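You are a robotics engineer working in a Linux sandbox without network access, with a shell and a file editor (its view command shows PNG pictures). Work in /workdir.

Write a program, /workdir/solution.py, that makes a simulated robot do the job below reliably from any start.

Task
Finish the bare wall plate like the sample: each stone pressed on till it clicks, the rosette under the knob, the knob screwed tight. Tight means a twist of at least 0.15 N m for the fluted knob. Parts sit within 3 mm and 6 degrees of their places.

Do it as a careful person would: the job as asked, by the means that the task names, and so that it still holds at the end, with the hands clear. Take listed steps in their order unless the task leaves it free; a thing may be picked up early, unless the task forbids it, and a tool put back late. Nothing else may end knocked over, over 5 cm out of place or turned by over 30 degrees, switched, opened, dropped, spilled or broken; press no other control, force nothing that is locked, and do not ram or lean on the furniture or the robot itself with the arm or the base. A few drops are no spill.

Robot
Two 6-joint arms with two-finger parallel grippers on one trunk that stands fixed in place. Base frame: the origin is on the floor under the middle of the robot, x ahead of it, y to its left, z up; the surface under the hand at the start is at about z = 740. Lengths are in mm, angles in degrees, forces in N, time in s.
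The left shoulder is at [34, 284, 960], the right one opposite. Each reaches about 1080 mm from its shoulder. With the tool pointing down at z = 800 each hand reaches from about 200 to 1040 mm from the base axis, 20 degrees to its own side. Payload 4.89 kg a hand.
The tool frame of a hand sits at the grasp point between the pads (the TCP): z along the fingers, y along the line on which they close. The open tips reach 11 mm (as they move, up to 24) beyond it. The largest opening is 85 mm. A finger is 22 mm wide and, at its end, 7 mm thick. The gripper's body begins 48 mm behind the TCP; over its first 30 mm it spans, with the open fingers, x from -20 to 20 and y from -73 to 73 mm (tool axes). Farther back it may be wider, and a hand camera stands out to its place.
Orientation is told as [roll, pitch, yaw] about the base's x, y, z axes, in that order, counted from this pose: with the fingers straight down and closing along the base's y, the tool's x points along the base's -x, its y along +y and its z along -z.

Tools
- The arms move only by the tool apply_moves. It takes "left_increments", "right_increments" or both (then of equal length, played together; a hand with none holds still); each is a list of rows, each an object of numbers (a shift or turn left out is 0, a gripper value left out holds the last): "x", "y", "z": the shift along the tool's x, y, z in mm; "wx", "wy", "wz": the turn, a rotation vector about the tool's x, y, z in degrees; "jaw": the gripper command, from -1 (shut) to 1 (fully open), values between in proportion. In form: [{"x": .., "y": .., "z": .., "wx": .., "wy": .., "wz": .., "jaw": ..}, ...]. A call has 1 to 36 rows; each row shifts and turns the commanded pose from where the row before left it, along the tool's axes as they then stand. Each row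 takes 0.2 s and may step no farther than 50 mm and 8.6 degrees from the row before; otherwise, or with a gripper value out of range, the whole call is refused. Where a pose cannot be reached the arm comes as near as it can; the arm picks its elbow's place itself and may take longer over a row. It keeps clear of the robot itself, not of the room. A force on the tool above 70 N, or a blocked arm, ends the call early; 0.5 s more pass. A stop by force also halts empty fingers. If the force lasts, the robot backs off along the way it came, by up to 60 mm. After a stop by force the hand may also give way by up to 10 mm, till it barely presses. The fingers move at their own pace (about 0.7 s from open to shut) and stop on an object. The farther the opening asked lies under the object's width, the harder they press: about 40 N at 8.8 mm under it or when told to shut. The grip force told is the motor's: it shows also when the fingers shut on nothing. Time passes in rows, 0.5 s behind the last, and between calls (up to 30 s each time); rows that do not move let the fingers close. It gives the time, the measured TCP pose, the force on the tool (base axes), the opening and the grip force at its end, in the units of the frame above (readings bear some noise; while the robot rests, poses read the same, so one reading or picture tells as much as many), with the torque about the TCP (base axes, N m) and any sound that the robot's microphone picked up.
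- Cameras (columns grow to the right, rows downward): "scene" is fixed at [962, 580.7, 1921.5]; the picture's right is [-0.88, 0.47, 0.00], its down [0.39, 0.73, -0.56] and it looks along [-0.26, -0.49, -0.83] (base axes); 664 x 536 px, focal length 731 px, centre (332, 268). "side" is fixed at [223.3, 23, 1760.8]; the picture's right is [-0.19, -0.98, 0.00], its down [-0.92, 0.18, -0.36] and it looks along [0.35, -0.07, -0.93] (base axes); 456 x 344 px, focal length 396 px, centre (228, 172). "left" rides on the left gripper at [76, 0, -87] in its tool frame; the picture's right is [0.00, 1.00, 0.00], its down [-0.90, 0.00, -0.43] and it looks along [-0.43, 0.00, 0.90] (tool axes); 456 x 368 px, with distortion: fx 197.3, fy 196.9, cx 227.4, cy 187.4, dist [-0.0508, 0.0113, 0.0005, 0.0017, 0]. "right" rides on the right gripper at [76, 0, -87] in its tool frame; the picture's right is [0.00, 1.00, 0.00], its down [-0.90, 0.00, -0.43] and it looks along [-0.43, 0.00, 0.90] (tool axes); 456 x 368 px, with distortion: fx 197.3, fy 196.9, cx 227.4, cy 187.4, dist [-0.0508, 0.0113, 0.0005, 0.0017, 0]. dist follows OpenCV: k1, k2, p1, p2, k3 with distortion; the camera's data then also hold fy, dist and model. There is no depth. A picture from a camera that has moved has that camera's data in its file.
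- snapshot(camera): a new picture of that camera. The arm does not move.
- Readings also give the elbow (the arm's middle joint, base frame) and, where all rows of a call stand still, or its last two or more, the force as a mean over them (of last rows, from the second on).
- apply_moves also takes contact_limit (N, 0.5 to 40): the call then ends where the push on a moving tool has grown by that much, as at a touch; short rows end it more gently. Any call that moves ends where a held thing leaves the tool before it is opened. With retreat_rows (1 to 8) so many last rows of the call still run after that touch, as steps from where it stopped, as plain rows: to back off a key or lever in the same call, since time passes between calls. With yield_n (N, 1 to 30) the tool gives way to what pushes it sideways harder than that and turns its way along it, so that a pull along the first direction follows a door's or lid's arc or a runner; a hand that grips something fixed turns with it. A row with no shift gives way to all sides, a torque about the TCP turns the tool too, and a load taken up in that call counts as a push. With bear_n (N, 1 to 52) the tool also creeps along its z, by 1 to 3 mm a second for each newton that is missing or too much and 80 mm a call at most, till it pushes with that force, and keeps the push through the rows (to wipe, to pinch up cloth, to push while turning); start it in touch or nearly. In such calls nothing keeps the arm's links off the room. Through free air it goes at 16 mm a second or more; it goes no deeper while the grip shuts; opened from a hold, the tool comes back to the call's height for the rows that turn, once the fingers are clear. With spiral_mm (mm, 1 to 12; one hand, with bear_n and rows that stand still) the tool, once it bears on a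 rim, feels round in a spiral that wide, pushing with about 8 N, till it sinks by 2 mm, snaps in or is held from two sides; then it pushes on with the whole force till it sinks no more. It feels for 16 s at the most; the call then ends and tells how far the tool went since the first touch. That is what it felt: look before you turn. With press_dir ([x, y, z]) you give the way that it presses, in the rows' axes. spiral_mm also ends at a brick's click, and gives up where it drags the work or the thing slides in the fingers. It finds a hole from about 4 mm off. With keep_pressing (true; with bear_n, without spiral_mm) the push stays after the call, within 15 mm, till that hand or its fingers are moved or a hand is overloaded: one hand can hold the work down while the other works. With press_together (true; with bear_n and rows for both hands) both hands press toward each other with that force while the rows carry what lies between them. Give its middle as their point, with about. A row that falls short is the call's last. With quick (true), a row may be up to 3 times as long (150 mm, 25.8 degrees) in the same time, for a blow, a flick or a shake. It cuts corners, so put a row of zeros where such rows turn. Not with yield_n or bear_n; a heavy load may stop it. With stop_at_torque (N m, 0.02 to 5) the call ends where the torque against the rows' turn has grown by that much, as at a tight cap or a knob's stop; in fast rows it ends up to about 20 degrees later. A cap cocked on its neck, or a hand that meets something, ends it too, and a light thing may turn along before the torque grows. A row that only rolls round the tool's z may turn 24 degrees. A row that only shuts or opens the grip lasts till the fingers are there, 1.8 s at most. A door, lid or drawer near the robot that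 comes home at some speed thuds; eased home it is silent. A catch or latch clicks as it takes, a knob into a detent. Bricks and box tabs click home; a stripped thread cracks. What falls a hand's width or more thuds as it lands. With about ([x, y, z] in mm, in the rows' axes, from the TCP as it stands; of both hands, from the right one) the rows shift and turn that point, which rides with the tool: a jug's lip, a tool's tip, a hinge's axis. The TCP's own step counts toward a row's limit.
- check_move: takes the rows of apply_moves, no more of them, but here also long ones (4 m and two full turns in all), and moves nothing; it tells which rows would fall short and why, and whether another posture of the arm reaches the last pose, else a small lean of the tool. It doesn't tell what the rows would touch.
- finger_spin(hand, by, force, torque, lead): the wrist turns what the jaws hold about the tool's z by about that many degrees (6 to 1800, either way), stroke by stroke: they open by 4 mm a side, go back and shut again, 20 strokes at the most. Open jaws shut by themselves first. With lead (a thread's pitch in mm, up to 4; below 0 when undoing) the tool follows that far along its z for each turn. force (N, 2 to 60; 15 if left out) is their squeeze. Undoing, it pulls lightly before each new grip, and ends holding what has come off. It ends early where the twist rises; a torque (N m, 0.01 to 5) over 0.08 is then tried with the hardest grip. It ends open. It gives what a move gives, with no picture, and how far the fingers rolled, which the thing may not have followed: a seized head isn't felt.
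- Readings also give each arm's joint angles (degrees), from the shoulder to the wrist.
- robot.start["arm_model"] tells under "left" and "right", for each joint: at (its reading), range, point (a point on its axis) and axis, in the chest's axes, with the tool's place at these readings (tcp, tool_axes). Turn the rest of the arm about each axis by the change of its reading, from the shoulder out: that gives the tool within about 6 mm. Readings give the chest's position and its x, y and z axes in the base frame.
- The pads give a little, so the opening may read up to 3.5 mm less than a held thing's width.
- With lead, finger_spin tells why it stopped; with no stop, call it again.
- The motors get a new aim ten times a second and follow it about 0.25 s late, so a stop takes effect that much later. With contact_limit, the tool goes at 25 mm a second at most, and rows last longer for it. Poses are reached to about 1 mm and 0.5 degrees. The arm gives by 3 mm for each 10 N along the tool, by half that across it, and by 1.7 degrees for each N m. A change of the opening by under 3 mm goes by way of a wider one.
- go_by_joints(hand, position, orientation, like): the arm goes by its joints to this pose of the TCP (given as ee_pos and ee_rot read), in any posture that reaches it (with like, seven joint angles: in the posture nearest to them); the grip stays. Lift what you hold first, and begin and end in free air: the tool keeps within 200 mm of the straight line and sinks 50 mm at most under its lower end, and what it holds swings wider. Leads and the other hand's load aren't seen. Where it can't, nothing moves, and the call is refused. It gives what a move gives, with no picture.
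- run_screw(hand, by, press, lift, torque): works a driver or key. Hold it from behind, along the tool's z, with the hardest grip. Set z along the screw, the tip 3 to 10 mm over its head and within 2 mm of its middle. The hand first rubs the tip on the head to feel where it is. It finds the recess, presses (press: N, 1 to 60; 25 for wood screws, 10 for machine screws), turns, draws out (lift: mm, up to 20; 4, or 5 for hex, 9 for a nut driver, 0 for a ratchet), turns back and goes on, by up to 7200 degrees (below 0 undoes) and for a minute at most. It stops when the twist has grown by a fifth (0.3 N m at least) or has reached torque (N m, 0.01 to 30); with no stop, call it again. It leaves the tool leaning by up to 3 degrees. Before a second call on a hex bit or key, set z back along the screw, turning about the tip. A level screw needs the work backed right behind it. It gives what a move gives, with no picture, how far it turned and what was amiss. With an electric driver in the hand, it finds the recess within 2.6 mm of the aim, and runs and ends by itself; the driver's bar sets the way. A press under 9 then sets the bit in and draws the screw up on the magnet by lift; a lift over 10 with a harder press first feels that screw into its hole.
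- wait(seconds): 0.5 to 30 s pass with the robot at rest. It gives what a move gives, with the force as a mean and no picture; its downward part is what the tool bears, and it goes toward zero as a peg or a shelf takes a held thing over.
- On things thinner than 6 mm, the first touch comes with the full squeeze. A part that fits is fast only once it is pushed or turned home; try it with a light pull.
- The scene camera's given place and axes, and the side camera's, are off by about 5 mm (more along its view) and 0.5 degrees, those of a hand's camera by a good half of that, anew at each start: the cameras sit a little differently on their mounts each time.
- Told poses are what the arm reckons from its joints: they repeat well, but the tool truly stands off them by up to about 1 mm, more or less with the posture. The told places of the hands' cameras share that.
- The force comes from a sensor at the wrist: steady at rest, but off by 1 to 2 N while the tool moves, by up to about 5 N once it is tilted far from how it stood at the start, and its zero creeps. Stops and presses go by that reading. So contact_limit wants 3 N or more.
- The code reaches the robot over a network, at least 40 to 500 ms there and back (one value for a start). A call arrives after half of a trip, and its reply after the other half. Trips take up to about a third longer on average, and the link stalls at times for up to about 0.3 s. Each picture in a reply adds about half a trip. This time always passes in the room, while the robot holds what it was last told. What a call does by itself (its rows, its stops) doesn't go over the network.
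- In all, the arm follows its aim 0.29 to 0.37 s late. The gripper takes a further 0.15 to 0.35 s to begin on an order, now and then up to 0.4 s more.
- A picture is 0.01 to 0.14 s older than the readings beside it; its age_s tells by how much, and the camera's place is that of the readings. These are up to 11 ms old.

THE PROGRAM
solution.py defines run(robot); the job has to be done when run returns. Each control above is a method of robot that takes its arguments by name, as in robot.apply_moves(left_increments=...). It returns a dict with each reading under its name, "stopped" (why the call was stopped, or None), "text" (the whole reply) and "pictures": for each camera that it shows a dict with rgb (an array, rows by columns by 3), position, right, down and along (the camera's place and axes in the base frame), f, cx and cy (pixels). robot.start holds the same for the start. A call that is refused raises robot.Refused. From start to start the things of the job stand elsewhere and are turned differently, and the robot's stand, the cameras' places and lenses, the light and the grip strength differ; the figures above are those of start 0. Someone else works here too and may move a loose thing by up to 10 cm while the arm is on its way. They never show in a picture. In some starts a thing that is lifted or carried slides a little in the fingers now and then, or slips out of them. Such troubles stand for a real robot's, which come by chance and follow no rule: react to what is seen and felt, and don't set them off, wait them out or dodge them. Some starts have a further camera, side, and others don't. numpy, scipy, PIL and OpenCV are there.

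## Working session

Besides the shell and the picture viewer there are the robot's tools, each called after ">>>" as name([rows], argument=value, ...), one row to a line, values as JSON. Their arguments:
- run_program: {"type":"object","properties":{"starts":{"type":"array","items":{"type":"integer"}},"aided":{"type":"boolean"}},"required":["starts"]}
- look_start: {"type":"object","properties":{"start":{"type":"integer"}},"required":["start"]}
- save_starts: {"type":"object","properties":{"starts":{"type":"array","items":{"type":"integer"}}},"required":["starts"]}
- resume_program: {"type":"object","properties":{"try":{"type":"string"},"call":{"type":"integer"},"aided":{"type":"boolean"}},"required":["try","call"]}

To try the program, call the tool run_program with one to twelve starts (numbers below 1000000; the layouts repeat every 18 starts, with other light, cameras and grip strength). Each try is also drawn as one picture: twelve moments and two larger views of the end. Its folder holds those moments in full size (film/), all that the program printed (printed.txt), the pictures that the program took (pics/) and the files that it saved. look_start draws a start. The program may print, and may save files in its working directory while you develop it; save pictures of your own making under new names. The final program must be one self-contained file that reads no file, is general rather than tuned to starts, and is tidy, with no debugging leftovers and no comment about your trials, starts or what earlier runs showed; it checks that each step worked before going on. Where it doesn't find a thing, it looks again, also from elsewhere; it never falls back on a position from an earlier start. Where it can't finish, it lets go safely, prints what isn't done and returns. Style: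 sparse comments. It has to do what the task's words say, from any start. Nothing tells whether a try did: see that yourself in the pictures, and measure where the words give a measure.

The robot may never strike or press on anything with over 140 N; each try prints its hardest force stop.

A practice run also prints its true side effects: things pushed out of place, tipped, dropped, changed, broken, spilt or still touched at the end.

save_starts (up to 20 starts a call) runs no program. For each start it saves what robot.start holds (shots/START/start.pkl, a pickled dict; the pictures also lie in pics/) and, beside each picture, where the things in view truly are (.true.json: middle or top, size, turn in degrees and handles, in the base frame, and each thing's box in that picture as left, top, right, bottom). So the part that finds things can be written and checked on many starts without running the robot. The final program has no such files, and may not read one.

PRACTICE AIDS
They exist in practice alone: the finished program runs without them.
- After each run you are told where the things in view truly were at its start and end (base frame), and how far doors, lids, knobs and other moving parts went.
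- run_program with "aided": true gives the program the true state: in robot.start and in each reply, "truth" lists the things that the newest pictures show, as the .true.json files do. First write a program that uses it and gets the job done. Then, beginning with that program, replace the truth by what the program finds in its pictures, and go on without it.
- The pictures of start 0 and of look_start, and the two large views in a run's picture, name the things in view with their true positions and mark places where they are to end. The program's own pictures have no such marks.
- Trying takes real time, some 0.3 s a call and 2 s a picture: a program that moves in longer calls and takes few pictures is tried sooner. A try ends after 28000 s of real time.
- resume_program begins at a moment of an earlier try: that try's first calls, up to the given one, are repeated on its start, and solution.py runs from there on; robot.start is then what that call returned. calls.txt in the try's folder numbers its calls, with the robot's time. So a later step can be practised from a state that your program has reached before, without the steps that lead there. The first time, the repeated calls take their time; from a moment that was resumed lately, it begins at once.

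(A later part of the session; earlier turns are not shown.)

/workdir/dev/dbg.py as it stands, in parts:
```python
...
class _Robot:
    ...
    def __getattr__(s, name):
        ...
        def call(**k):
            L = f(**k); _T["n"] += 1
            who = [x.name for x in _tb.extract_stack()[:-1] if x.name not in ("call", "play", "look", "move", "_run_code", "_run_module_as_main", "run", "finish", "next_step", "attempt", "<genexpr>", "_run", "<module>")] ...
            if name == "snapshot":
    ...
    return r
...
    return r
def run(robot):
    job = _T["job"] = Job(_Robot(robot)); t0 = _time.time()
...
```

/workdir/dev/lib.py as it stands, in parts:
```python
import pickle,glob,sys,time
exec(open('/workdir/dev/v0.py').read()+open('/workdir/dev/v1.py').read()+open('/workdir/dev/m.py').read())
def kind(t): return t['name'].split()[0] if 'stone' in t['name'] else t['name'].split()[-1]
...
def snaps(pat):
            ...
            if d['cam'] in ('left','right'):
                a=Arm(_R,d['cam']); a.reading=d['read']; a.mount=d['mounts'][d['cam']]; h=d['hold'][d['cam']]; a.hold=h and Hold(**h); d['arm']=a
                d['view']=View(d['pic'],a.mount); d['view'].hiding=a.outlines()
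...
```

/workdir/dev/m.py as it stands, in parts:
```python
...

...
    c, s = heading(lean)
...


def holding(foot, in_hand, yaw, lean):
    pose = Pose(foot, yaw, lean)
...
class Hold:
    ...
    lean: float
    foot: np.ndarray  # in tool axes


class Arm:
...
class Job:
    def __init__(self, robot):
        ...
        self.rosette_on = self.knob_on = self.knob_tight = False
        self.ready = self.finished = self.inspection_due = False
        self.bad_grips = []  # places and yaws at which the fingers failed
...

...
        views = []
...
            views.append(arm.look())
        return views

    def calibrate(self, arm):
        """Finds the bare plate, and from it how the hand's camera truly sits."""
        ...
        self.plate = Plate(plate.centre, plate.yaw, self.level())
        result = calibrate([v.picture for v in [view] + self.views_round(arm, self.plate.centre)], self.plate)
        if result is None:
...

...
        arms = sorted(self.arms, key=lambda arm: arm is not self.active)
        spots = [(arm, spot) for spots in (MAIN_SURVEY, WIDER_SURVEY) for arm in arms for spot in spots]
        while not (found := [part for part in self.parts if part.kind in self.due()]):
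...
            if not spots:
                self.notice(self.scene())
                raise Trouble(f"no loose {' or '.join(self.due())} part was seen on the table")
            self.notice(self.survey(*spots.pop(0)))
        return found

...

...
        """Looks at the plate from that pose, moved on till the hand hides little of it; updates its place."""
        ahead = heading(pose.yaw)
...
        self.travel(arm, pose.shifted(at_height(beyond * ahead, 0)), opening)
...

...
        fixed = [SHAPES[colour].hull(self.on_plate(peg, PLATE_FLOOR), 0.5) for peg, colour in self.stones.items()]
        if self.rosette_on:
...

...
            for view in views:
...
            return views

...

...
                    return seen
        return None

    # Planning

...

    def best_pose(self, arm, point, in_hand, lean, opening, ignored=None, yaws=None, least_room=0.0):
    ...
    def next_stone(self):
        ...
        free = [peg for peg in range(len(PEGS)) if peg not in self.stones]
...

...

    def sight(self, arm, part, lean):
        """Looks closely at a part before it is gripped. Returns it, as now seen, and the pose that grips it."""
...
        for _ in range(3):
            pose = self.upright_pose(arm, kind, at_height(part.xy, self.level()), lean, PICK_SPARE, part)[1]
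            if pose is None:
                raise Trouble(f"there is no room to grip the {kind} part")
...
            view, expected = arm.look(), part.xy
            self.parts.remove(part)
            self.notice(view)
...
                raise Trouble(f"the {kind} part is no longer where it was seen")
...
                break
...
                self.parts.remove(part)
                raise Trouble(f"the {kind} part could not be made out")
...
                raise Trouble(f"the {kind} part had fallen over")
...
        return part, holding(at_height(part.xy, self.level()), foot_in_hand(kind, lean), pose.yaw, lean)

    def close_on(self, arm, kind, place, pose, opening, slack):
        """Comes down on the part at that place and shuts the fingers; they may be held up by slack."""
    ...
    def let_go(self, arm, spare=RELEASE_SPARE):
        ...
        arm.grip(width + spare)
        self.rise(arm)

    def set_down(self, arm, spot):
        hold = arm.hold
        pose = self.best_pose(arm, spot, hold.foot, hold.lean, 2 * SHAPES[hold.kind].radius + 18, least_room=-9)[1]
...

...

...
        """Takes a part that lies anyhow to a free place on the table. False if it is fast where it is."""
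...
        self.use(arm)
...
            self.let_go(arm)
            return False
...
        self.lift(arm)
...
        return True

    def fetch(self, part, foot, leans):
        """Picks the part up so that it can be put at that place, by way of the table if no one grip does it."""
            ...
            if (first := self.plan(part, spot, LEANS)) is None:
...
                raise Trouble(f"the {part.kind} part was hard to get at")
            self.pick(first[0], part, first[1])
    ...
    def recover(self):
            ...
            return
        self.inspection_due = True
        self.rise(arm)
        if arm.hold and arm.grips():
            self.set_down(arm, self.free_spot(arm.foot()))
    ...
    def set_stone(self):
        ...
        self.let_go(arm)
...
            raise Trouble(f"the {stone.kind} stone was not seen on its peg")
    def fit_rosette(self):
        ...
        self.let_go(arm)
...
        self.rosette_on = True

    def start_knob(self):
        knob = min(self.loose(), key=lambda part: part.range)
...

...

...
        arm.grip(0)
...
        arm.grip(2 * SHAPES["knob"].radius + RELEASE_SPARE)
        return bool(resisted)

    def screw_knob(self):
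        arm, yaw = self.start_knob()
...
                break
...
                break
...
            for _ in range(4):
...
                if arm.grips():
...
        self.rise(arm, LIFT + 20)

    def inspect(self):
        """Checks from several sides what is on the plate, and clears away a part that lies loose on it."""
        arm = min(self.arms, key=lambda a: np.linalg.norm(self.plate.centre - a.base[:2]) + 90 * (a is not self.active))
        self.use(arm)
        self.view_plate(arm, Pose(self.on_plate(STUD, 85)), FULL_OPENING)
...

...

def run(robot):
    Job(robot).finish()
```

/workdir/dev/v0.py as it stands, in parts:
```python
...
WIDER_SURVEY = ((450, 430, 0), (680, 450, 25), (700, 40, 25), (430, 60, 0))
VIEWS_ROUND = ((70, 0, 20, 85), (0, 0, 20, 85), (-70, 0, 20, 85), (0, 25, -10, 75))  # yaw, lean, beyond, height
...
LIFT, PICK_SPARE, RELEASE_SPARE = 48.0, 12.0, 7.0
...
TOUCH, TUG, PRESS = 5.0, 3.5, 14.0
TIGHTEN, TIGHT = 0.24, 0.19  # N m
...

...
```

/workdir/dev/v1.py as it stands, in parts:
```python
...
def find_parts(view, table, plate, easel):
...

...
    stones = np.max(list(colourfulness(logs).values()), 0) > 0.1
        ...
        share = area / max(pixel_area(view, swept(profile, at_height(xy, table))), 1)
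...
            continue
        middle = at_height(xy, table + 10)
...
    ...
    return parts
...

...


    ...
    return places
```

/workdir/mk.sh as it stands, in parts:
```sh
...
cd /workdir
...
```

```bash
cd /workdir; python3 - <<'E'
import re
def sub(s,a,b):
    assert s.count(a)==1,(s.count(a),a)
    return s.replace(a,b)
def between(s,a,b,new):
    i=s.index(a); j=s.index(b,i) if b else len(s)
    return s[:i]+new+s[j:]

s=open('dev/v0.py').read()
s=sub(s,'''PLATE_VIEWS = ((70''','''VIEWS_ROUND = ((70''')
s=sub(s,'''LEANS, TIPPING_LEANS = (0, 10, 17, 24, 30), (-45, 35)''','''LEANS, TIPPING_LEANS = (0, 10, 17, 24, 30), (-45, -30, -15, 0, 15, 35)''')
s=sub(s,'''TIGHTEN, TIGHT = 0.24, 0.19  # N m
MAX_SETBACKS = 10''','''TIGHTEN, TIGHT = 0.24, 0.19  # N m
GOOD_MATCH = 0.42
MAX_SETBACKS = 14''')
open('dev/v0.py','w').write(s)

s=open('dev/v1.py').read()
s=sub(s,'''        if kind not in COLOURS and any(np.linalg.norm(xy - p.xy) < 16 for p in parts):
            continue
''','''        whole = view.inside(view.project(swept(profile, at_height(xy, table)))).all()
        if kind not in COLOURS and (not whole or any(np.linalg.norm(xy - p.xy) < 16 for p in parts)):
            continue
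''')
s=sub(s,'''        if ((0.3 if kind in COLOURS else 0.5) < share < 1.6 and on_bare_table(xy, shape.radius) and easel.distance(middle) > 0
                and np.linalg.norm(xy - plate.centre) > PLATE_RADIUS and not taken[tuple(pixel[::-1].astype(int))]):
''','''        free = easel.distance(middle) > 0 and np.linalg.norm(xy - plate.centre) > PLATE_RADIUS
        free = free and not taken[tuple(pixel[::-1].astype(int))] and on_bare_table(xy, shape.radius)
        if free and (0.3 if kind in COLOURS else 0.5) < share < 1.6:
''')
s=sub(s,'''candidates = [(colour, pixel, area) for colour, pixel, area in stone_blobs(logs)]''','''candidates = stone_blobs(logs)''')
s=between(s,'def stray_places(',None,'''def rosette_sits(view, plate):
    floor = plate.table + PLATE_FLOOR
    seen = stance([view], "rosette", plate.centre, floor, flat=True)
    return (seen.match > GOOD_MATCH and np.linalg.norm(seen.middle[:2] - plate.centre) < 3
            and abs(wrapped(petal_yaw(view, plate.centre, floor) - plate.yaw, PETAL_PITCH)) < 3.5)


def stray_places(views, kinds, plate):
    """Up to three places on the plate where the views show something like such parts, the likeliest first."""
    half, best = PLATE_RADIUS + 8, 0
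    likeness = [np.max([level for kind in kinds for level in evidence(view, kind).values()], 0).clip(0)
                for view in views]
    for z in plate.table + PLATE_FLOOR + np.arange(7, 40, 3.0):
        grids = [view.level_grid(plate.centre, z, half, 1.0) for view in views]
        votes = np.sort([blurred(view.sample(image, pixels) * view.inside(pixels), 6.0)
                         for view, image, pixels in zip(views, likeness, grids)], 0)
        best = np.maximum(best, 0.6 * votes[-1] + 0.4 * votes[-2])
    a = np.arange(-half, half + 0.5)
    best, places = best * (np.hypot(*np.meshgrid(a, a)) < half), []
    while len(places) < 3 and (peak := cv2.minMaxLoc(best))[1] > 0.25:
        places.append(plate.centre - half + np.array(peak[3]))
        cv2.circle(best, peak[3], 35, 0, -1)
    return places
''')
open('dev/v1.py','w').write(s)

s=open('dev/m.py').read()
s=sub(s,'''    foot: np.ndarray  # in tool axes
    upright: bool = True
''','''    foot: np.ndarray  # in tool axes
''')
s=sub(s,'''def holding(foot, in_hand, yaw, lean):''','''def middle_in_hand(width, lean, depth):
    """Where, in tool axes, the middle of a part lies when the fingers reach that deep below it."""
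    c, s = heading(lean)
    from_edge = FINGER_HALF_WIDTH * (1 - 0.7 * abs(s))
    from_tip = (depth - from_edge * abs(s)) / c
    return np.array([np.sign(s) * (FINGER_HALF_WIDTH - from_edge), 0.0, tip_length(width) - from_tip])


def holding(foot, in_hand, yaw, lean):''')
s=sub(s,'''        self.ready = self.inspected = self.inspection_due = False
''','''        self.ready = self.over_and_done = self.inspection_due = False
''')
s=between(s,'    def plate_views(self, arm):','    def calibrate(self, arm):','''    def views_round(self, arm, xy, turn=0):
        """Views of that place from several sides."""
        views = []
        for yaw, lean, beyond, height in VIEWS_ROUND:
            pose = Pose(at_height(xy + beyond * heading(yaw + turn), self.level(height)), yaw + turn, lean)
            poses = [arm.drawn_in(pose.shifted([-back, 0, 0])) for back in range(0, 160, 10)]
            self.travel(arm, max(poses, key=lambda p: min(self.bulk_room(arm, p), 20)), FULL_OPENING)
            views.append(arm.look())
        return views

''')
s=sub(s,'''[view] + self.plate_views(arm)]''','''[view] + self.views_round(arm, self.plate.centre)]''')
s=sub(s,'''            if not spots:
                self.inspection_due = True
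                self.notice(self.scene())
                raise Trouble(f"no loose {' or '.join(sorted(kinds))} part was seen on the table")
''','''            for part in self.parts:
                part.range = np.inf
            if not spots:
                self.notice(self.scene())
                raise Trouble(f"no loose {' or '.join(sorted(kinds))} part was seen on the table")
''')
s=sub(s,'''    def view_plate(self, arm, pose, opening=None):''','''    def view_plate(self, arm, pose, opening=None, most=np.inf):''')
s=sub(s,'''        beyond = max(40 - (pose.position[:2] - self.plate.centre) @ ahead, 0)''','''        beyond = np.clip(40 - (pose.position[:2] - self.plate.centre) @ ahead, 0, most)''')
s=sub(s,'''    # Planning
''','''    def find_stray(self, arm, views):
        """The stance of a part that lies loose on the plate, or None."""
        fixed = [SHAPES[colour].hull(self.on_plate(peg, PLATE_FLOOR), 0.5) for peg, colour in self.stones.items()]
        if self.rosette_on:
            fixed.append(swept(((SHAPES["rosette"].height, 18.5),), self.on_plate(STUD, PLATE_FLOOR)))

        def masked(views):
            for view in views:
                view.hiding = view.hiding + fixed
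            return views

        def likeliest(views, xy, least):
            seen = max((stance(views, kind, xy, self.level(PLATE_FLOOR), flat=False) for kind in self.due()),
                       key=lambda s: s.match)
            on_plate = np.linalg.norm(seen.middle[:2] - self.plate.centre) < PLATE_RADIUS + 10
            return seen if on_plate and seen.match > least else None

        for xy in stray_places(masked(views), self.due(), self.plate):
            if seen := likeliest(views, xy, 0.2):
                if seen := likeliest(masked(self.views_round(arm, seen.middle[:2])), seen.middle[:2], GOOD_MATCH):
                    return seen
        return None

    # Planning

    def due(self):
        """The kinds of part that go on next."""
        colours = sorted({self.wanted[peg] for peg in range(len(PEGS)) if peg not in self.stones})
        return colours or (["rosette"] if not self.rosette_on else [] if self.knob_on else ["knob"])
''')
s=sub(s,'''        stones, pegs = self.loose({self.wanted[peg] for peg in free}), self.plate.pegs()''','''        stones, pegs = self.loose(), self.plate.pegs()''')
s=sub(s,'''    def loose(self, kinds):
        """The loose parts of these kinds; looks for them if none is known."""
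''','''    def loose(self):
        """The loose parts that can go on next; looks for them if none is known."""
''')
s=sub(s,'''if part.kind in kinds]):''','''if part.kind in self.due()]):''')
s=sub(s,'''{' or '.join(sorted(kinds))}''','''{' or '.join(self.due())}''')
s=between(s,'    def sight(self','    def close_on(','''    def sight(self, arm, part, lean):
        """Looks closely at a part before it is gripped. Returns it, as now seen, and the pose that grips it."""
        kind = part.kind
        for _ in range(3):
            pose = self.upright_pose(arm, kind, at_height(part.xy, self.level()), lean, PICK_SPARE, part)[1]
            if pose is None:
                raise Trouble(f"there is no room to grip the {kind} part")
            self.travel(arm, pose.shifted(LIFT * UP), 2 * SHAPES[kind].radius + 30)
            view, expected = arm.look(), part.xy
            self.parts.remove(part)
            self.notice(view)
            near = [p.xy for p in self.parts if p.kind == kind and np.linalg.norm(p.xy - expected) < 35]
            xy = min(near, key=lambda xy: np.linalg.norm(xy - expected), default=expected)
            seen = stance([view], kind, xy, self.level(), flat=True)
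            if not near and seen.match < GOOD_MATCH:
                raise Trouble(f"the {kind} part is no longer where it was seen")
            part = Part(kind, xy if near else seen.middle[:2], float(np.linalg.norm(seen.middle - view.origin)))
            self.parts = [p for p in self.parts if np.linalg.norm(p.xy - part.xy) > 14] + [part]
            if np.linalg.norm(part.xy - expected) < 14:
                break
        xy = fit_part(view, kind, part.xy, self.level())
        if xy is None or seen.axis[2] < 1 or kind == "knob":
            seen = stance(self.views_round(arm, part.xy), kind, part.xy, self.level(), flat=True)
            if seen.match < 0.7 * GOOD_MATCH:
                self.parts.remove(part)
                raise Trouble(f"the {kind} part could not be made out")
            if seen.axis[2] < 1:
                self.put_right(seen, self.level(), part)
                raise Trouble(f"the {kind} part had fallen over")
        part.xy = xy if xy is not None and np.linalg.norm(xy - seen.middle[:2]) < 5 else seen.middle[:2]
        return part, holding(at_height(part.xy, self.level()), foot_in_hand(kind, lean), pose.yaw, lean)

''')
s=between(s,'    def clear_away(','    def fetch(','''    def ways_to_take(self, arm, seen, floor, ignored):
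        """For a part that lies anyhow: cost, pose, opening and hold of each grip. The hold's lean rights it."""
        shape = SHAPES[seen.kind]
        for yaw in arm.bearing(seen.middle) + np.arange(-100, 101, 10.0):
            along, across = turned(seen.axis[:2], -yaw)
            square = np.sqrt(max(1 - across ** 2, 0))
            width = 2 * shape.radius * square + shape.height * abs(across)
            tilt = np.degrees(np.arctan2(along, seen.axis[2]))
            for lean in TIPPING_LEANS:
                in_hand = middle_in_hand(width, lean, min(seen.middle[2] - floor - 2, 9))
                cost, pose = self.best_pose(arm, seen.middle, in_hand, lean, width + 11, ignored, [yaw], -9)
                if pose is not None:
                    end = Pose(seen.middle, yaw, np.clip(lean + tilt, TIPPING_LEANS[0], TIPPING_LEANS[-1]))
                    left = np.degrees(np.arccos(np.clip((end.axes @ pose.axes.T @ seen.axis)[2], -1, 1)))
                    cost += 0.5 * left + 0.1 * abs(lean) + 300 * (across * square) ** 2 + 3 * (arm is not self.active)
                    hold = Hold(seen.kind, end.lean, in_hand - end.axes.T @ UP * shape.height / 2)
                    yield cost, arm, pose, width + 11, hold

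    def put_right(self, seen, floor, part=None):
        """Takes a part that lies anyhow to a free place on the table. False if it is fast where it is."""
        ways = [way for arm in self.arms for way in self.ways_to_take(arm, seen, floor, part)]
        if not ways:
            raise Trouble(f"no hand can get at the {seen.kind} part")
        _, arm, pose, opening, hold = min(ways, key=lambda way: way[0])
        self.use(arm)
        self.close_on(arm, seen.kind, seen.middle, pose, opening, 6)
        arm.hold = hold
        if part is None and self.is_fast(arm):
            self.bad_grips.append((seen.middle[:2], pose.yaw))
            self.let_go(arm)
            return False
        self.parts = [p for p in self.parts if p is not part]
        self.lift(arm)
        self.set_down(arm, self.free_spot(seen.middle))
        return True

''')
s=sub(s,'''                self.parts.remove(part)
                self.clear_away(part.kind, at_height(part.xy, self.level(SHAPES[part.kind].height / 2)), self.level())
''','''                middle = at_height(part.xy, self.level(SHAPES[part.kind].height / 2))
                self.put_right(Stance(part.kind, UP, middle, 1.0), self.level(), part)
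''')
s=sub(s,'''        self.rise(arm)
        if np.linalg.norm(arm.pose().position[:2] - self.plate.centre) < PLATE_RADIUS + 30:
            self.inspection_due = True
''','''        self.inspection_due = True
        self.rise(arm)
''')
s=sub(s,'''        view = self.view_plate(arm, arm.pose(), 60)
        if not stone_sits(view, self.plate, peg, stone.kind):''','''        if not stone_sits(self.view_plate(arm, arm.pose(), 60, most=65), self.plate, peg, stone.kind):''')
s=sub(s,'''self.loose({"rosette"})''','''self.loose()''')
s=sub(s,'''self.loose({"knob"})''','''self.loose()''')
s=between(s,'''        self.rosette_on = True
        view''','    def start_knob(','''        if not rosette_sits(self.view_plate(arm, arm.pose(), FULL_OPENING), self.plate):
            raise Trouble("the rosette does not sit right")
        self.rosette_on = True

''')
s=sub(s,'''            print("knob height", self.height(arm))
''','')
s=between(s,'    def screw_knob(',None,'''    def spin(self, arm, by, torque):
        """Rolls the knob; returns the turns made."""
        arm.take(self.robot.finger_spin(hand=arm.name, by=by, force=15, torque=torque,
                                        lead=THREAD_PITCH if by > 0 else -THREAD_PITCH))
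        return abs(arm.reading.get("fingers rolled", by)) / 360

    def resists_twist(self, arm):
        arm.grip(0)
        resisted = arm.grips_across("knob") and arm.play([{"wz": 1.0}] * 30, stop_at_torque=TIGHT)
        arm.grip(2 * SHAPES["knob"].radius + RELEASE_SPARE)
        return bool(resisted)

    def screw_knob(self):
        arm, yaw = self.start_knob()
        start, hold, arm.hold = arm.pose(), arm.hold, None
        travel, turns, stopped = KNOB_START - KNOB_SEAT, 0.0, None
        self.knob_on = True
        for _ in range(10):
            turns += self.spin(arm, 720, TIGHTEN)
            stopped = arm.reading["stopped"]
            arm.move(Pose(start.position - min(turns * THREAD_PITCH, travel) * UP, yaw), contact_limit=TOUCH)
            if stopped and self.resists_twist(arm):
                self.knob_tight = turns * THREAD_PITCH > 0.7 * travel
                break
            if not stopped and turns * THREAD_PITCH > 2 * travel:
                break
        if not self.knob_tight and not (stopped and turns * THREAD_PITCH > 0.7 * travel):
            for _ in range(4):
                self.spin(arm, -720, 2 * TIGHTEN)
                if arm.grips():
                    arm.hold, self.knob_on = hold, False
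                    raise Trouble("the knob did not run down its thread")
        self.rise(arm, LIFT + 20)

    def inspect(self):
        """Checks from several sides what is on the plate, and clears away a part that lies loose on it."""
        arm = min(self.arms, key=lambda a: np.linalg.norm(self.plate.centre - a.base[:2]) + 90 * (a is not self.active))
        self.use(arm)
        self.view_plate(arm, Pose(self.on_plate(STUD, 85)), FULL_OPENING)
        views = self.views_round(arm, self.plate.centre, (0, 0, 20, -20)[self.setbacks % 4])

        def sits(peg, colour):
            return any(stone_sits(view, self.plate, peg, colour) for view in views)

        self.stones = {peg: colour for peg, colour in self.stones.items() if sits(peg, colour)}
        for view in views:
            self.notice(view)
        if self.due() and (stray := self.find_stray(arm, views)):
            peg = int(np.linalg.norm(self.plate.pegs() - stray.middle[:2], axis=1).argmin())
            if self.put_right(stray, self.level(PLATE_FLOOR)):
                raise Trouble(f"a {stray.kind} part lay on the plate")
            if self.wanted[peg] != stray.kind or not sits(peg, stray.kind):
                raise Trouble(f"a {stray.kind} part is stuck on the plate")
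            self.stones[peg] = stray.kind
        self.inspection_due, self.over_and_done = False, not self.due()

    def next_step(self):
        if not self.ready:
            self.look_around()
        elif self.inspection_due or not self.due():
            self.inspect()
        else:
            {"rosette": self.fit_rosette, "knob": self.screw_knob}.get(self.due()[0], self.set_stone)()

    def attempt(self, step):
        try:
            step()
        except (Trouble, self.robot.Refused) as trouble:
            print(f"Setback: {trouble}.")
            self.setbacks += 1
            return False
        return True

    def finish(self):
        most = 0
        while not self.over_and_done and self.setbacks < MAX_SETBACKS:
            if not self.attempt(self.next_step):
                any(self.attempt(self.recover) for _ in range(3))
            done = self.ready + len(self.stones) + self.rosette_on + self.knob_on
            if done > most:
                most, self.setbacks = done, 0
        self.attempt(lambda: self.use(None))
        missing = len(PEGS) - len(self.stones)
        undone = ([f"{missing} of the stones"] * (missing > 0) + ["the rosette"] * (not self.rosette_on)
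                  + ["tightening the knob" if self.knob_on else "the knob"] * (not self.knob_tight))
        print(f"Not done: {', '.join(undone)}." if undone else "The plate is finished.")


def run(robot):
    Job(robot).finish()
''')
s=s.replace('over_and_done','finished')
open('dev/m.py','w').write(s)

s=open('dev/dbg.py').read()
s=between(s,'_stance, _stray = stance','def run(robot):','''_stance = stance
def stance(views, kind, *a, **k):
    r = _stance(views, kind, *a, **k); t = min([t for t in _T["truth"] if _kind(t) == kind], key=lambda t: np.linalg.norm(t["centre"] - r.middle), default=None)
    _p("   STANCE", _sys._getframe(1).f_code.co_name, len(views), kind, r.middle, "tilt", round(np.degrees(np.arccos(r.axis[2]))), "match", float(r.match), t and (t["centre"], t["tilt"]))
    return r
''')
s=s.replace('"finish", "next_step",','"finish", "next_step", "attempt", "<genexpr>",')
open('dev/dbg.py','w').write(s)
E
cat > dev/x_stress.py <<'E'


import random as _random
_rnd = _random.Random(); _drops = {"n": 0, "knob": 0, "rosette": 0}
_aim, _pick = Job.aim, Job.pick
def _aim2(self, arm, ring, seat):
    kind = arm.hold.kind
    gold = kind in ("knob", "rosette")
    if (gold and _drops[kind] < 1) or (not gold and _drops["n"] < 5 and len(self.stones) >= 4 and _rnd.random() < 0.45 and self.setbacks < 3):
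        _drops[kind if gold else "n"] += 1
        pose = self.upright_pose(arm, kind, self.on_plate(ring, seat), arm.hold.lean, RELEASE_SPARE)[1]
        if pose is not None:
            spot = self.plate.centre + 122 * _rnd.random() ** (1.0 if gold else 0.5) * heading(_rnd.uniform(0, 360))
            goal = holding(at_height(spot, self.level(LIFT)), arm.hold.foot, pose.yaw, pose.lean)
            d = heading(_rnd.uniform(100, 260)); v = _rnd.choice([3, 15, 30, 45])
            a, b = goal.shifted(at_height(-d * v * 2.5, 0)), goal.shifted(at_height(d * v * 1.5, 0))
            if min(self.bulk_room(arm, a), self.bulk_room(arm, b)) > 15 and arm.reaches(a):
                self.travel(arm, a)
                s = goal.axes.T @ at_height(d * v, 0); row = dict(x=s[0], y=s[1], z=s[2])
                arm.play([row, dict(row, jaw=0.3), row, row]); arm.hold = None
                raise Trouble(f"TEST drop of {kind} v={v}")
    return _aim(self, arm, ring, seat)
Job.aim = _aim2
_sd = Job.set_down
def _sd2(self, arm, spot):
    r = _sd(self, arm, spot); return r
Job.set_down = _sd2
E
./mk.sh dev/x_stress.py; python3 - <<'E'
exec(open('/workdir/dev/lib.py').read())
for run in ('012_start0','012_start4','012_start7'):
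    for d in snaps(run):
        if d['who'][-2:]==['fit_rosette','view_plate'] and 'aim' not in d['who']:
            print(run,d['i'],rosette_sits(d['view'],Plate(**d['plate'])),stance([d['view']],'rosette',d['plate']['centre'],d['plate']['table']+7,True),d['plate']['centre'])
E
```

```text
1567 solution.pyTraceback (most recent call last):
  File "<stdin>", line 3, in <module>
  File "<string>", line 11, in snaps
TypeError: Hold.__init__() got an unexpected keyword argument 'upright'
```

```bash
cd /workdir; sed -i "s/a.hold=h and Hold(\*\*h)/a.hold=h and Hold(h['kind'],h['lean'],h['foot'])/" dev/lib.py; python3 - <<'E'
exec(open('/workdir/dev/lib.py').read())
for run in ('012_start0','012_start4','012_start7'):
    for d in snaps(run):
        if d['who'][-2:]==['fit_rosette','view_plate'] and 'aim' not in d['who']:
            print(run,d['i'],rosette_sits(d['view'],Plate(**d['plate'])),stance([d['view']],'rosette',d['plate']['centre'],d['plate']['table']+7,True),d['plate']['centre'])
E
```

```text
012_start0 97 True Stance(kind='rosette', axis=array([0., 0., 1.]), middle=array([645.95293757, -44.3738597 , 751.74275061]), match=np.float32(0.8296931)) [645.95293757 -45.3738597 ]
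012_start4 86 True Stance(kind='rosette', axis=array([0., 0., 1.]), middle=array([762.23765402, -30.80148217, 752.43993589]), match=np.float32(0.83613133)) [762.23765402 -30.30148217]
012_start7 84 True Stance(kind='rosette', axis=array([0., 0., 1.]), middle=array([712.54609931,  16.93566619, 752.27153064]), match=np.float32(0.8150488)) [713.04609931  16.43566619]
```

>>> run_program(starts=[1,6,10,12,14,15,16,17], aided=true)

```text
start 1: the program ran to its end; ended at 909 s after 444 calls; force stops 0; side effects: none; picture: runs/013_start1/film.png
truly, at the start (base frame, mm): bare wall plate middle [795.0, 0.0, 753.0], turned -90.0 degrees; enamel rosette middle [581.0, 57.0, 745.0], turned 116.0 degrees; fluted knob middle [632.0, -59.0, 755.0], turned -22.0 degrees; green stone middle [619.0, 176.0, 749.0], turned 92.0 degrees; green stone middle [963.0, -55.0, 749.0], turned -178.0 degrees; green stone middle [719.0, 259.0, 749.0], turned 63.0 degrees; green stone middle [636.0, -346.0, 749.0], turned 119.0 degrees; red stone middle [848.0, 371.0, 749.0], turned -23.0 degrees; blue stone middle [970.0, 249.0, 749.0], turned -38.0 degrees; red stone middle [958.0, -201.0, 749.0], turned 116.0 degrees; blue stone middle [817.0, 281.0, 749.0], turned -76.0 degrees; red stone middle [968.0, -8.0, 749.0], turned 48.0 degrees; blue stone middle [829.0, -204.0, 749.0], turned -46.0 degrees; red stone middle [747.0, -319.0, 749.0], turned 132.0 degrees; blue stone middle [952.0, -297.0, 749.0], turned 170.0 degrees
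truly, at the end (base frame, mm): bare wall plate middle [793.0, 2.0, 753.0], turned -90.0 degrees; enamel rosette middle [793.0, 2.0, 752.0], turned 45.0 degrees; fluted knob middle [793.0, 2.0, 772.0], turned -39.0 degrees; green stone middle [793.0, -43.0, 756.0], turned 87.0 degrees; green stone middle [838.0, 2.0, 756.0], turned -179.0 degrees; green stone middle [793.0, 47.0, 756.0], turned 65.0 degrees; green stone middle [748.0, 2.0, 756.0], turned 121.0 degrees; red stone middle [792.0, 85.0, 756.0], turned -110.0 degrees; blue stone middle [851.0, 61.0, 756.0], turned 7.0 degrees; red stone middle [793.0, -81.0, 756.0], turned -150.0 degrees; blue stone middle [734.0, 60.0, 756.0], turned -117.0 degrees; red stone middle [876.0, 2.0, 756.0], turned 44.0 degrees; blue stone middle [734.0, -57.0, 756.0], turned -4.0 degrees; red stone middle [710.0, 1.0, 756.0], turned 121.0 degrees; blue stone middle [852.0, -57.0, 756.0], turned 125.0 degrees
[108] Setback: TEST drop of red v=3.
[134] Setback: a red part is stuck on the plate.
[163] Setback: a red part lay on the plate.
[308] Setback: TEST drop of rosette v=15.
[336] Setback: the left hand did not get where it was sent.
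[339] Setback: the left hand did not get where it was sent.
[342] Setback: the left hand did not get where it was sent.
[345] Setback: the left hand did not get where it was sent.
[346] Setback: the rosette part left the fingers.
[375] Setback: a rosette part lay on the plate.
[444] The plate is finished.
calls 444 real 1110

start 6: the program ran to its end; ended at 1580 s after 735 calls; force stops 0; side effects: none; picture: runs/013_start6/film.png
truly, at the start (base frame, mm): bare wall plate middle [745.0, 0.0, 753.0], turned -90.0 degrees; enamel rosette middle [791.0, 256.0, 745.0], turned -54.0 degrees; fluted knob middle [836.0, -178.0, 755.0], turned 86.0 degrees; green stone middle [791.0, 363.0, 749.0], turned 178.0 degrees; green stone middle [527.0, -86.0, 749.0], turned -88.0 degrees; green stone middle [691.0, 170.0, 749.0], turned 169.0 degrees; green stone middle [906.0, 54.0, 749.0], turned -174.0 degrees; red stone middle [593.0, 251.0, 749.0], turned -41.0 degrees; blue stone middle [731.0, 199.0, 749.0], turned -15.0 degrees; red stone middle [556.0, 26.0, 749.0], turned 93.0 degrees; blue stone middle [784.0, 166.0, 749.0], turned -155.0 degrees; red stone middle [886.0, 210.0, 749.0], turned -133.0 degrees; blue stone middle [453.0, -234.0, 749.0], turned -80.0 degrees; red stone middle [928.0, -298.0, 749.0], turned -43.0 degrees; blue stone middle [648.0, -215.0, 749.0], turned 158.0 degrees
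truly, at the end (base frame, mm): bare wall plate middle [744.0, 1.0, 753.0], turned -91.0 degrees; enamel rosette middle [744.0, 2.0, 752.0], turned -159.0 degrees; fluted knob middle [744.0, 1.0, 772.0], turned 67.0 degrees; green stone middle [699.0, 2.0, 756.0], turned -123.0 degrees; green stone middle [743.0, -44.0, 756.0], turned -77.0 degrees; green stone middle [744.0, 46.0, 756.0], turned -139.0 degrees; green stone middle [789.0, 0.0, 756.0], turned 165.0 degrees; red stone middle [661.0, 2.0, 756.0], turned -13.0 degrees; blue stone middle [686.0, 61.0, 756.0], turned -57.0 degrees; red stone middle [743.0, -82.0, 756.0], turned -178.0 degrees; blue stone middle [803.0, 59.0, 756.0], turned -117.0 degrees; red stone middle [745.0, 84.0, 756.0], turned 132.0 degrees; blue stone middle [684.0, -57.0, 756.0], turned -38.0 degrees; red stone middle [827.0, 0.0, 756.0], turned -46.0 degrees; blue stone middle [802.0, -58.0, 756.0], turned 120.0 degrees
[36] Setback: the green part is no longer where it was seen.
[137] Setback: TEST drop of green v=15.
[166] Setback: a green part lay on the plate.
[186] Setback: TEST drop of green v=45.
[217] Setback: a green part lay on the plate.
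[263] Setback: the green part had fallen over.
[298] Setback: TEST drop of green v=15.
[327] Setback: a green part lay on the plate.
[347] Setback: TEST drop of red v=45.
[376] Setback: a red part lay on the plate.
[411] Setback: TEST drop of green v=3.
[441] Setback: a green part lay on the plate.
[471] Setback: the green part had fallen over.
[550] Setback: TEST drop of rosette v=15.
[576] Setback: a rosette part is stuck on the plate.
[606] Setback: a rosette part lay on the plate.
[651] Setback: TEST drop of knob v=3.
[680] Setback: a knob part lay on the plate.
[735] The plate is finished.
calls 735 real 1984

start 10: the program ran to its end; ended at 1222 s after 665 calls; force stops 0; side effects: none; picture: runs/013_start10/film.png
truly, at the start (base frame, mm): bare wall plate middle [691.0, -67.0, 753.0], turned -82.0 degrees; enamel rosette middle [470.0, 162.0, 745.0], turned 86.0 degrees; fluted knob middle [756.0, -319.0, 755.0], turned -52.0 degrees; green stone middle [612.0, 314.0, 749.0], turned 72.0 degrees; green stone middle [658.0, -284.0, 749.0], turned -10.0 degrees; green stone middle [471.0, 89.0, 749.0], turned -172.0 degrees; green stone middle [861.0, -116.0, 749.0], turned 90.0 degrees; red stone middle [491.0, -66.0, 749.0], turned 45.0 degrees; blue stone middle [773.0, 167.0, 749.0], turned -67.0 degrees; red stone middle [831.0, -281.0, 749.0], turned 137.0 degrees; blue stone middle [826.0, 155.0, 749.0], turned 178.0 degrees; red stone middle [656.0, 129.0, 749.0], turned -145.0 degrees; blue stone middle [809.0, -236.0, 749.0], turned 93.0 degrees; red stone middle [610.0, -323.0, 749.0], turned -91.0 degrees; blue stone middle [558.0, -277.0, 749.0], turned 153.0 degrees
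truly, at the end (base frame, mm): bare wall plate middle [693.0, -70.0, 753.0], turned -82.0 degrees; enamel rosette middle [693.0, -70.0, 752.0], turned -60.0 degrees; fluted knob middle [693.0, -70.0, 772.0], turned -13.0 degrees; green stone middle [687.0, -26.0, 756.0], turned -98.0 degrees; green stone middle [649.0, -76.0, 756.0], turned -7.0 degrees; green stone middle [700.0, -115.0, 756.0], turned -167.0 degrees; green stone middle [738.0, -64.0, 756.0], turned 90.0 degrees; red stone middle [705.0, -152.0, 756.0], turned 142.0 degrees; blue stone middle [627.0, -20.0, 756.0], turned -55.0 degrees; red stone middle [776.0, -59.0, 756.0], turned 146.0 degrees; blue stone middle [744.0, -4.0, 756.0], turned -134.0 degrees; red stone middle [682.0, 12.0, 756.0], turned 133.0 degrees; blue stone middle [760.0, -120.0, 756.0], turned 58.0 degrees; red stone middle [611.0, -82.0, 756.0], turned -45.0 degrees; blue stone middle [643.0, -136.0, 756.0], turned -160.0 degrees
[117] Setback: TEST drop of red v=30.
[146] Setback: a red part lay on the plate.
[179] Setback: the red part left the fingers.
[206] Setback: the red part left the fingers.
[238] Setback: a red part lay on the plate.
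[290] Setback: TEST drop of green v=15.
[319] Setback: a green part lay on the plate.
[368] Setback: TEST drop of blue v=3.
[399] Setback: a blue part lay on the plate.
[429] Setback: the blue part had fallen over.
[479] Setback: TEST drop of rosette v=3.
[508] Setback: a rosette part lay on the plate.
[552] Setback: TEST drop of knob v=15.
[581] Setback: a knob part lay on the plate.
[611] Setback: the knob part had fallen over.
[665] The plate is finished.
calls 665 real 1569

start 12: the program ran to its end; ended at 1144 s after 537 calls; force stops 0; side effects: none; picture: runs/013_start12/film.png
truly, at the start (base frame, mm): bare wall plate middle [745.0, 100.0, 753.0], turned -90.0 degrees; enamel rosette middle [710.0, 312.0, 745.0], turned -37.0 degrees; fluted knob middle [829.0, -146.0, 755.0], turned 108.0 degrees; green stone middle [576.0, 97.0, 749.0], turned -130.0 degrees; green stone middle [905.0, 29.0, 749.0], turned 39.0 degrees; green stone middle [685.0, 474.0, 749.0], turned 129.0 degrees; green stone middle [516.0, -160.0, 749.0], turned -17.0 degrees; red stone middle [811.0, 450.0, 749.0], turned -78.0 degrees; blue stone middle [463.0, 335.0, 749.0], turned -109.0 degrees; red stone middle [602.0, -89.0, 749.0], turned 98.0 degrees; blue stone middle [859.0, 407.0, 749.0], turned 163.0 degrees; red stone middle [801.0, 320.0, 749.0], turned -44.0 degrees; blue stone middle [974.0, -90.0, 749.0], turned -36.0 degrees; red stone middle [908.0, 248.0, 749.0], turned -133.0 degrees; blue stone middle [929.0, -82.0, 749.0], turned 95.0 degrees
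truly, at the end (base frame, mm): bare wall plate middle [743.0, 100.0, 753.0], turned -90.0 degrees; enamel rosette middle [743.0, 99.0, 752.0], turned -23.0 degrees; fluted knob middle [743.0, 100.0, 772.0], turned 88.0 degrees; green stone middle [743.0, 145.0, 756.0], turned -128.0 degrees; green stone middle [788.0, 100.0, 756.0], turned 40.0 degrees; green stone middle [698.0, 100.0, 756.0], turned 136.0 degrees; green stone middle [743.0, 55.0, 756.0], turned -16.0 degrees; red stone middle [743.0, 183.0, 756.0], turned -166.0 degrees; blue stone middle [684.0, 158.0, 756.0], turned 124.0 degrees; red stone middle [660.0, 99.0, 756.0], turned 99.0 degrees; blue stone middle [801.0, 159.0, 756.0], turned -114.0 degrees; red stone middle [744.0, 17.0, 756.0], turned -134.0 degrees; blue stone middle [685.0, 41.0, 756.0], turned -29.0 degrees; red stone middle [826.0, 100.0, 756.0], turned -106.0 degrees; blue stone middle [802.0, 42.0, 756.0], turned 67.0 degrees
[51] Setback: the blue part is no longer where it was seen.
[190] Setback: TEST drop of blue v=15.
[219] Setback: a blue part lay on the plate.
[239] Setback: TEST drop of blue v=45.
[261] Setback: the fingers did not get hold of the blue part.
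[291] Setback: a blue part lay on the plate.
[327] Setback: TEST drop of blue v=30.
[356] Setback: a blue part lay on the plate.
[405] Setback: TEST drop of rosette v=3.
[434] Setback: a rosette part lay on the plate.
[478] Setback: the knob part does not sit well in the fingers.
[537] The plate is finished.
calls 537 real 1423

start 14: the program ran to its end; ended at 1195 s after 603 calls; force stops 0; side effects: none; picture: runs/013_start14/film.png
truly, at the start (base frame, mm): bare wall plate middle [789.0, -14.0, 753.0], turned -85.0 degrees; enamel rosette middle [688.0, 361.0, 745.0], turned -172.0 degrees; fluted knob middle [587.0, -102.0, 755.0], turned 140.0 degrees; green stone middle [639.0, 240.0, 749.0], turned 59.0 degrees; green stone middle [941.0, -197.0, 749.0], turned -133.0 degrees; green stone middle [580.0, 1.0, 749.0], turned 173.0 degrees; green stone middle [954.0, -23.0, 749.0], turned 107.0 degrees; red stone middle [776.0, 245.0, 749.0], turned -176.0 degrees; blue stone middle [860.0, 234.0, 749.0], turned 147.0 degrees; red stone middle [934.0, -271.0, 749.0], turned 150.0 degrees; blue stone middle [835.0, 182.0, 749.0], turned -167.0 degrees; red stone middle [590.0, 232.0, 749.0], turned -84.0 degrees; blue stone middle [855.0, -355.0, 749.0], turned 129.0 degrees; red stone middle [646.0, -282.0, 749.0], turned -146.0 degrees; blue stone middle [673.0, -200.0, 749.0], turned 46.0 degrees
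truly, at the end (base frame, mm): bare wall plate middle [786.0, -14.0, 753.0], turned -85.0 degrees; enamel rosette middle [786.0, -13.0, 752.0], turned 116.0 degrees; fluted knob middle [786.0, -14.0, 772.0], turned 24.0 degrees; green stone middle [782.0, 31.0, 756.0], turned 47.0 degrees; green stone middle [790.0, -59.0, 756.0], turned -136.0 degrees; green stone middle [742.0, -18.0, 756.0], turned 170.0 degrees; green stone middle [831.0, -10.0, 756.0], turned 89.0 degrees; red stone middle [704.0, -21.0, 756.0], turned -113.0 degrees; blue stone middle [840.0, 50.0, 756.0], turned -165.0 degrees; red stone middle [869.0, -7.0, 756.0], turned 153.0 degrees; blue stone middle [723.0, 39.0, 756.0], turned 157.0 degrees; red stone middle [779.0, 69.0, 756.0], turned -131.0 degrees; blue stone middle [850.0, -67.0, 756.0], turned 100.0 degrees; red stone middle [794.0, -97.0, 756.0], turned -52.0 degrees; blue stone middle [733.0, -78.0, 756.0], turned 98.0 degrees
[132] Setback: the blue part left the fingers.
[184] Setback: TEST drop of red v=3.
[214] Setback: a red part lay on the plate.
[234] Setback: TEST drop of red v=3.
[265] Setback: a red part lay on the plate.
[300] Setback: TEST drop of red v=3.
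[329] Setback: a red part lay on the plate.
[392] Setback: the rosette part left the fingers.
[413] Setback: TEST drop of rosette v=30.
[442] Setback: a rosette part lay on the plate.
[487] Setback: the knob part left the fingers.
[518] Setback: a knob part lay on the plate.
[548] Setback: the knob part had fallen over.
[603] The plate is finished.
calls 603 real 1501

start 15: the program ran to its end; ended at 1379 s after 854 calls; force stops 0; side effects: none; picture: runs/013_start15/film.png
truly, at the start (base frame, mm): bare wall plate middle [645.0, 50.0, 753.0], turned -90.0 degrees; enamel rosette middle [639.0, 278.0, 745.0], turned -162.0 degrees; fluted knob middle [691.0, -108.0, 755.0], turned -75.0 degrees; green stone middle [727.0, 233.0, 749.0], turned -148.0 degrees; green stone middle [594.0, -238.0, 749.0], turned -156.0 degrees; green stone middle [484.0, 204.0, 749.0], turned -7.0 degrees; green stone middle [569.0, -293.0, 749.0], turned -169.0 degrees; red stone middle [443.0, 95.0, 749.0], turned -83.0 degrees; blue stone middle [519.0, 363.0, 749.0], turned 20.0 degrees; red stone middle [765.0, -131.0, 749.0], turned -144.0 degrees; blue stone middle [568.0, 300.0, 749.0], turned 103.0 degrees; red stone middle [464.0, 370.0, 749.0], turned -164.0 degrees; blue stone middle [580.0, -144.0, 749.0], turned 124.0 degrees; red stone middle [818.0, -98.0, 749.0], turned -99.0 degrees; blue stone middle [631.0, -153.0, 749.0], turned -28.0 degrees
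truly, at the end (base frame, mm): bare wall plate middle [644.0, 50.0, 753.0], turned -90.0 degrees; enamel rosette middle [639.0, 278.0, 745.0], turned -162.0 degrees; fluted knob middle [691.0, -108.0, 755.0], turned -75.0 degrees; green stone middle [689.0, 50.0, 756.0], turned -147.0 degrees; green stone middle [644.0, 5.0, 756.0], turned -154.0 degrees; green stone middle [644.0, 95.0, 756.0], turned -15.0 degrees; green stone middle [599.0, 50.0, 756.0], turned -164.0 degrees; red stone middle [611.0, -150.0, 749.0], turned 100.0 degrees; blue stone middle [585.0, 109.0, 756.0], turned -27.0 degrees; red stone middle [644.0, -33.0, 756.0], turned -57.0 degrees; blue stone middle [486.0, 136.0, 749.0], turned -73.0 degrees; red stone middle [561.0, 50.0, 756.0], turned -163.0 degrees; blue stone middle [702.0, -9.0, 756.0], turned 67.0 degrees; red stone middle [727.0, 50.0, 756.0], turned -102.0 degrees; blue stone middle [585.0, -9.0, 756.0], turned 15.0 degrees
[119] Setback: TEST drop of blue v=15.
[148] Setback: a blue part lay on the plate.
[231] Setback: TEST drop of red v=30.
[261] Setback: a blue part lay on the plate.
[281] Setback: TEST drop of blue v=3.
[311] Setback: a blue part lay on the plate.
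[347] Setback: TEST drop of blue v=15.
[378] Setback: a blue part lay on the plate.
[398] Setback: TEST drop of blue v=3.
[446] Setback: no loose blue or red part was seen on the table.
[486] Setback: no loose blue or red part was seen on the table.
[534] Setback: no loose blue or red part was seen on the table.
[574] Setback: no loose blue or red part was seen on the table.
[622] Setback: no loose blue or red part was seen on the table.
[662] Setback: no loose blue or red part was seen on the table.
[691] Setback: a blue part lay on the plate.
[731] Setback: no loose blue or red part was seen on the table.
[771] Setback: no loose blue or red part was seen on the table.
[811] Setback: no loose blue or red part was seen on the table.
[851] Setback: no loose blue or red part was seen on the table.
[854] Not done: 2 of the stones, the rosette, the knob.
calls 854 real 1759

start 16: the program ran to its end; ended at 1813 s after 933 calls; force stops 0; side effects: none; picture: runs/013_start16/film.png
truly, at the start (base frame, mm): bare wall plate middle [683.0, 104.0, 753.0], turned 92.0 degrees; enamel rosette middle [692.0, 356.0, 745.0], turned -84.0 degrees; fluted knob middle [606.0, -144.0, 755.0], turned 31.0 degrees; green stone middle [471.0, 172.0, 749.0], turned 146.0 degrees; green stone middle [846.0, 7.0, 749.0], turned 21.0 degrees; green stone middle [891.0, 295.0, 749.0], turned 59.0 degrees; green stone middle [725.0, -84.0, 749.0], turned 106.0 degrees; red stone middle [806.0, 364.0, 749.0], turned -109.0 degrees; blue stone middle [792.0, 310.0, 749.0], turned -153.0 degrees; red stone middle [619.0, -62.0, 749.0], turned -165.0 degrees; blue stone middle [569.0, 338.0, 749.0], turned -45.0 degrees; red stone middle [564.0, 422.0, 749.0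], turned -165.0 degrees; blue stone middle [748.0, -208.0, 749.0], turned -16.0 degrees; red stone middle [839.0, -64.0, 749.0], turned 70.0 degrees; blue stone middle [599.0, -231.0, 749.0], turned 150.0 degrees
truly, at the end (base frame, mm): bare wall plate middle [681.0, 105.0, 753.0], turned 92.0 degrees; enamel rosette middle [692.0, 356.0, 745.0], turned -84.0 degrees; fluted knob middle [606.0, -144.0, 755.0], turned 31.0 degrees; green stone middle [636.0, 104.0, 756.0], turned 50.0 degrees; green stone middle [680.0, 150.0, 756.0], turned 17.0 degrees; green stone middle [726.0, 106.0, 756.0], turned 80.0 degrees; green stone middle [682.0, 60.0, 756.0], turned 108.0 degrees; red stone middle [764.0, 107.0, 756.0], turned 14.0 degrees; blue stone middle [738.0, 165.0, 756.0], turned -105.0 degrees; red stone middle [679.0, 188.0, 756.0], turned -135.0 degrees; blue stone middle [550.0, -37.0, 750.0], turned 88.0 degrees; red stone middle [598.0, 103.0, 756.0], turned -165.0 degrees; blue stone middle [741.0, 48.0, 756.0], turned -58.0 degrees; red stone middle [683.0, 22.0, 756.0], turned 155.0 degrees; blue stone middle [624.0, 45.0, 756.0], turned -160.0 degrees
[102] Setback: TEST drop of green v=30.
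[132] Setback: a green part lay on the plate.
[196] Setback: TEST drop of red v=45.
[220] Setback: the fingers did not get hold of the red part.
[256] Setback: a red part lay on the plate.
[287] Setback: the red part had fallen over.
[336] Setback: TEST drop of red v=30.
[366] Setback: a red part lay on the plate.
[386] Setback: TEST drop of blue v=30.
[417] Setback: a blue part lay on the plate.
[452] Setback: TEST drop of green v=3.
[481] Setback: a green part lay on the plate.
[531] Setback: the blue part is no longer where it was seen.
[567] Setback: the blue part is no longer where it was seen.
[603] Setback: the blue part is no longer where it was seen.
[639] Setback: the blue part is no longer where it was seen.
[661] Setback: the blue part is no longer where it was seen.
[697] Setback: the blue part is no longer where it was seen.
[719] Setback: the blue part is no longer where it was seen.
[741] Setback: the blue part is no longer where it was seen.
[764] Setback: the blue part is no longer where it was seen.
[800] Setback: the blue part is no longer where it was seen.
[836] Setback: the blue part is no longer where it was seen.
[872] Setback: the blue part is no longer where it was seen.
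[908] Setback: the blue part is no longer where it was seen.
[930] Setback: the blue part is no longer where it was seen.
[933] Not done: 1 of the stones, the rosette, the knob.
calls 933 real 1988

start 17: the program ran to its end; ended at 909 s after 470 calls; force stops 0; side effects: none; picture: runs/013_start17/film.png
truly, at the start (base frame, mm): bare wall plate middle [790.0, 16.0, 753.0], turned -85.0 degrees; enamel rosette middle [931.0, 316.0, 745.0], turned 104.0 degrees; fluted knob middle [743.0, -336.0, 755.0], turned 3.0 degrees; green stone middle [596.0, 96.0, 749.0], turned 70.0 degrees; green stone middle [967.0, -151.0, 749.0], turned -166.0 degrees; green stone middle [864.0, 324.0, 749.0], turned 7.0 degrees; green stone middle [684.0, -204.0, 749.0], turned -72.0 degrees; red stone middle [559.0, 186.0, 749.0], turned -25.0 degrees; blue stone middle [955.0, 97.0, 749.0], turned 109.0 degrees; red stone middle [913.0, -202.0, 749.0], turned -111.0 degrees; blue stone middle [967.0, -43.0, 749.0], turned 151.0 degrees; red stone middle [792.0, 185.0, 749.0], turned 67.0 degrees; blue stone middle [911.0, -156.0, 749.0], turned 48.0 degrees; red stone middle [741.0, -196.0, 749.0], turned 51.0 degrees; blue stone middle [862.0, -175.0, 749.0], turned 78.0 degrees
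truly, at the end (base frame, mm): bare wall plate middle [786.0, 17.0, 753.0], turned -85.0 degrees; enamel rosette middle [786.0, 17.0, 752.0], turned 71.0 degrees; fluted knob middle [786.0, 17.0, 772.0], turned -16.0 degrees; green stone middle [741.0, 13.0, 756.0], turned 71.0 degrees; green stone middle [831.0, 20.0, 756.0], turned -167.0 degrees; green stone middle [782.0, 62.0, 756.0], turned -43.0 degrees; green stone middle [789.0, -28.0, 756.0], turned -72.0 degrees; red stone middle [779.0, 100.0, 756.0], turned -107.0 degrees; blue stone middle [840.0, 80.0, 756.0], turned 157.0 degrees; red stone middle [792.0, -66.0, 756.0], turned 20.0 degrees; blue stone middle [849.0, -37.0, 756.0], turned 171.0 degrees; red stone middle [868.0, 23.0, 756.0], turned 75.0 degrees; blue stone middle [723.0, 71.0, 756.0], turned -42.0 degrees; red stone middle [703.0, 10.0, 756.0], turned 51.0 degrees; blue stone middle [732.0, -46.0, 756.0], turned 152.0 degrees
[104] Setback: TEST drop of blue v=15.
[133] Setback: a blue part lay on the plate.
[154] Setback: TEST drop of blue v=3.
[185] Setback: a blue part lay on the plate.
[275] Setback: the blue stone was not seen on its peg.
[311] Setback: TEST drop of blue v=15.
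[342] Setback: a blue part lay on the plate.
[371] Setback: the blue stone was not seen on its peg.
[470] The plate is finished.
calls 470 real 1157
```

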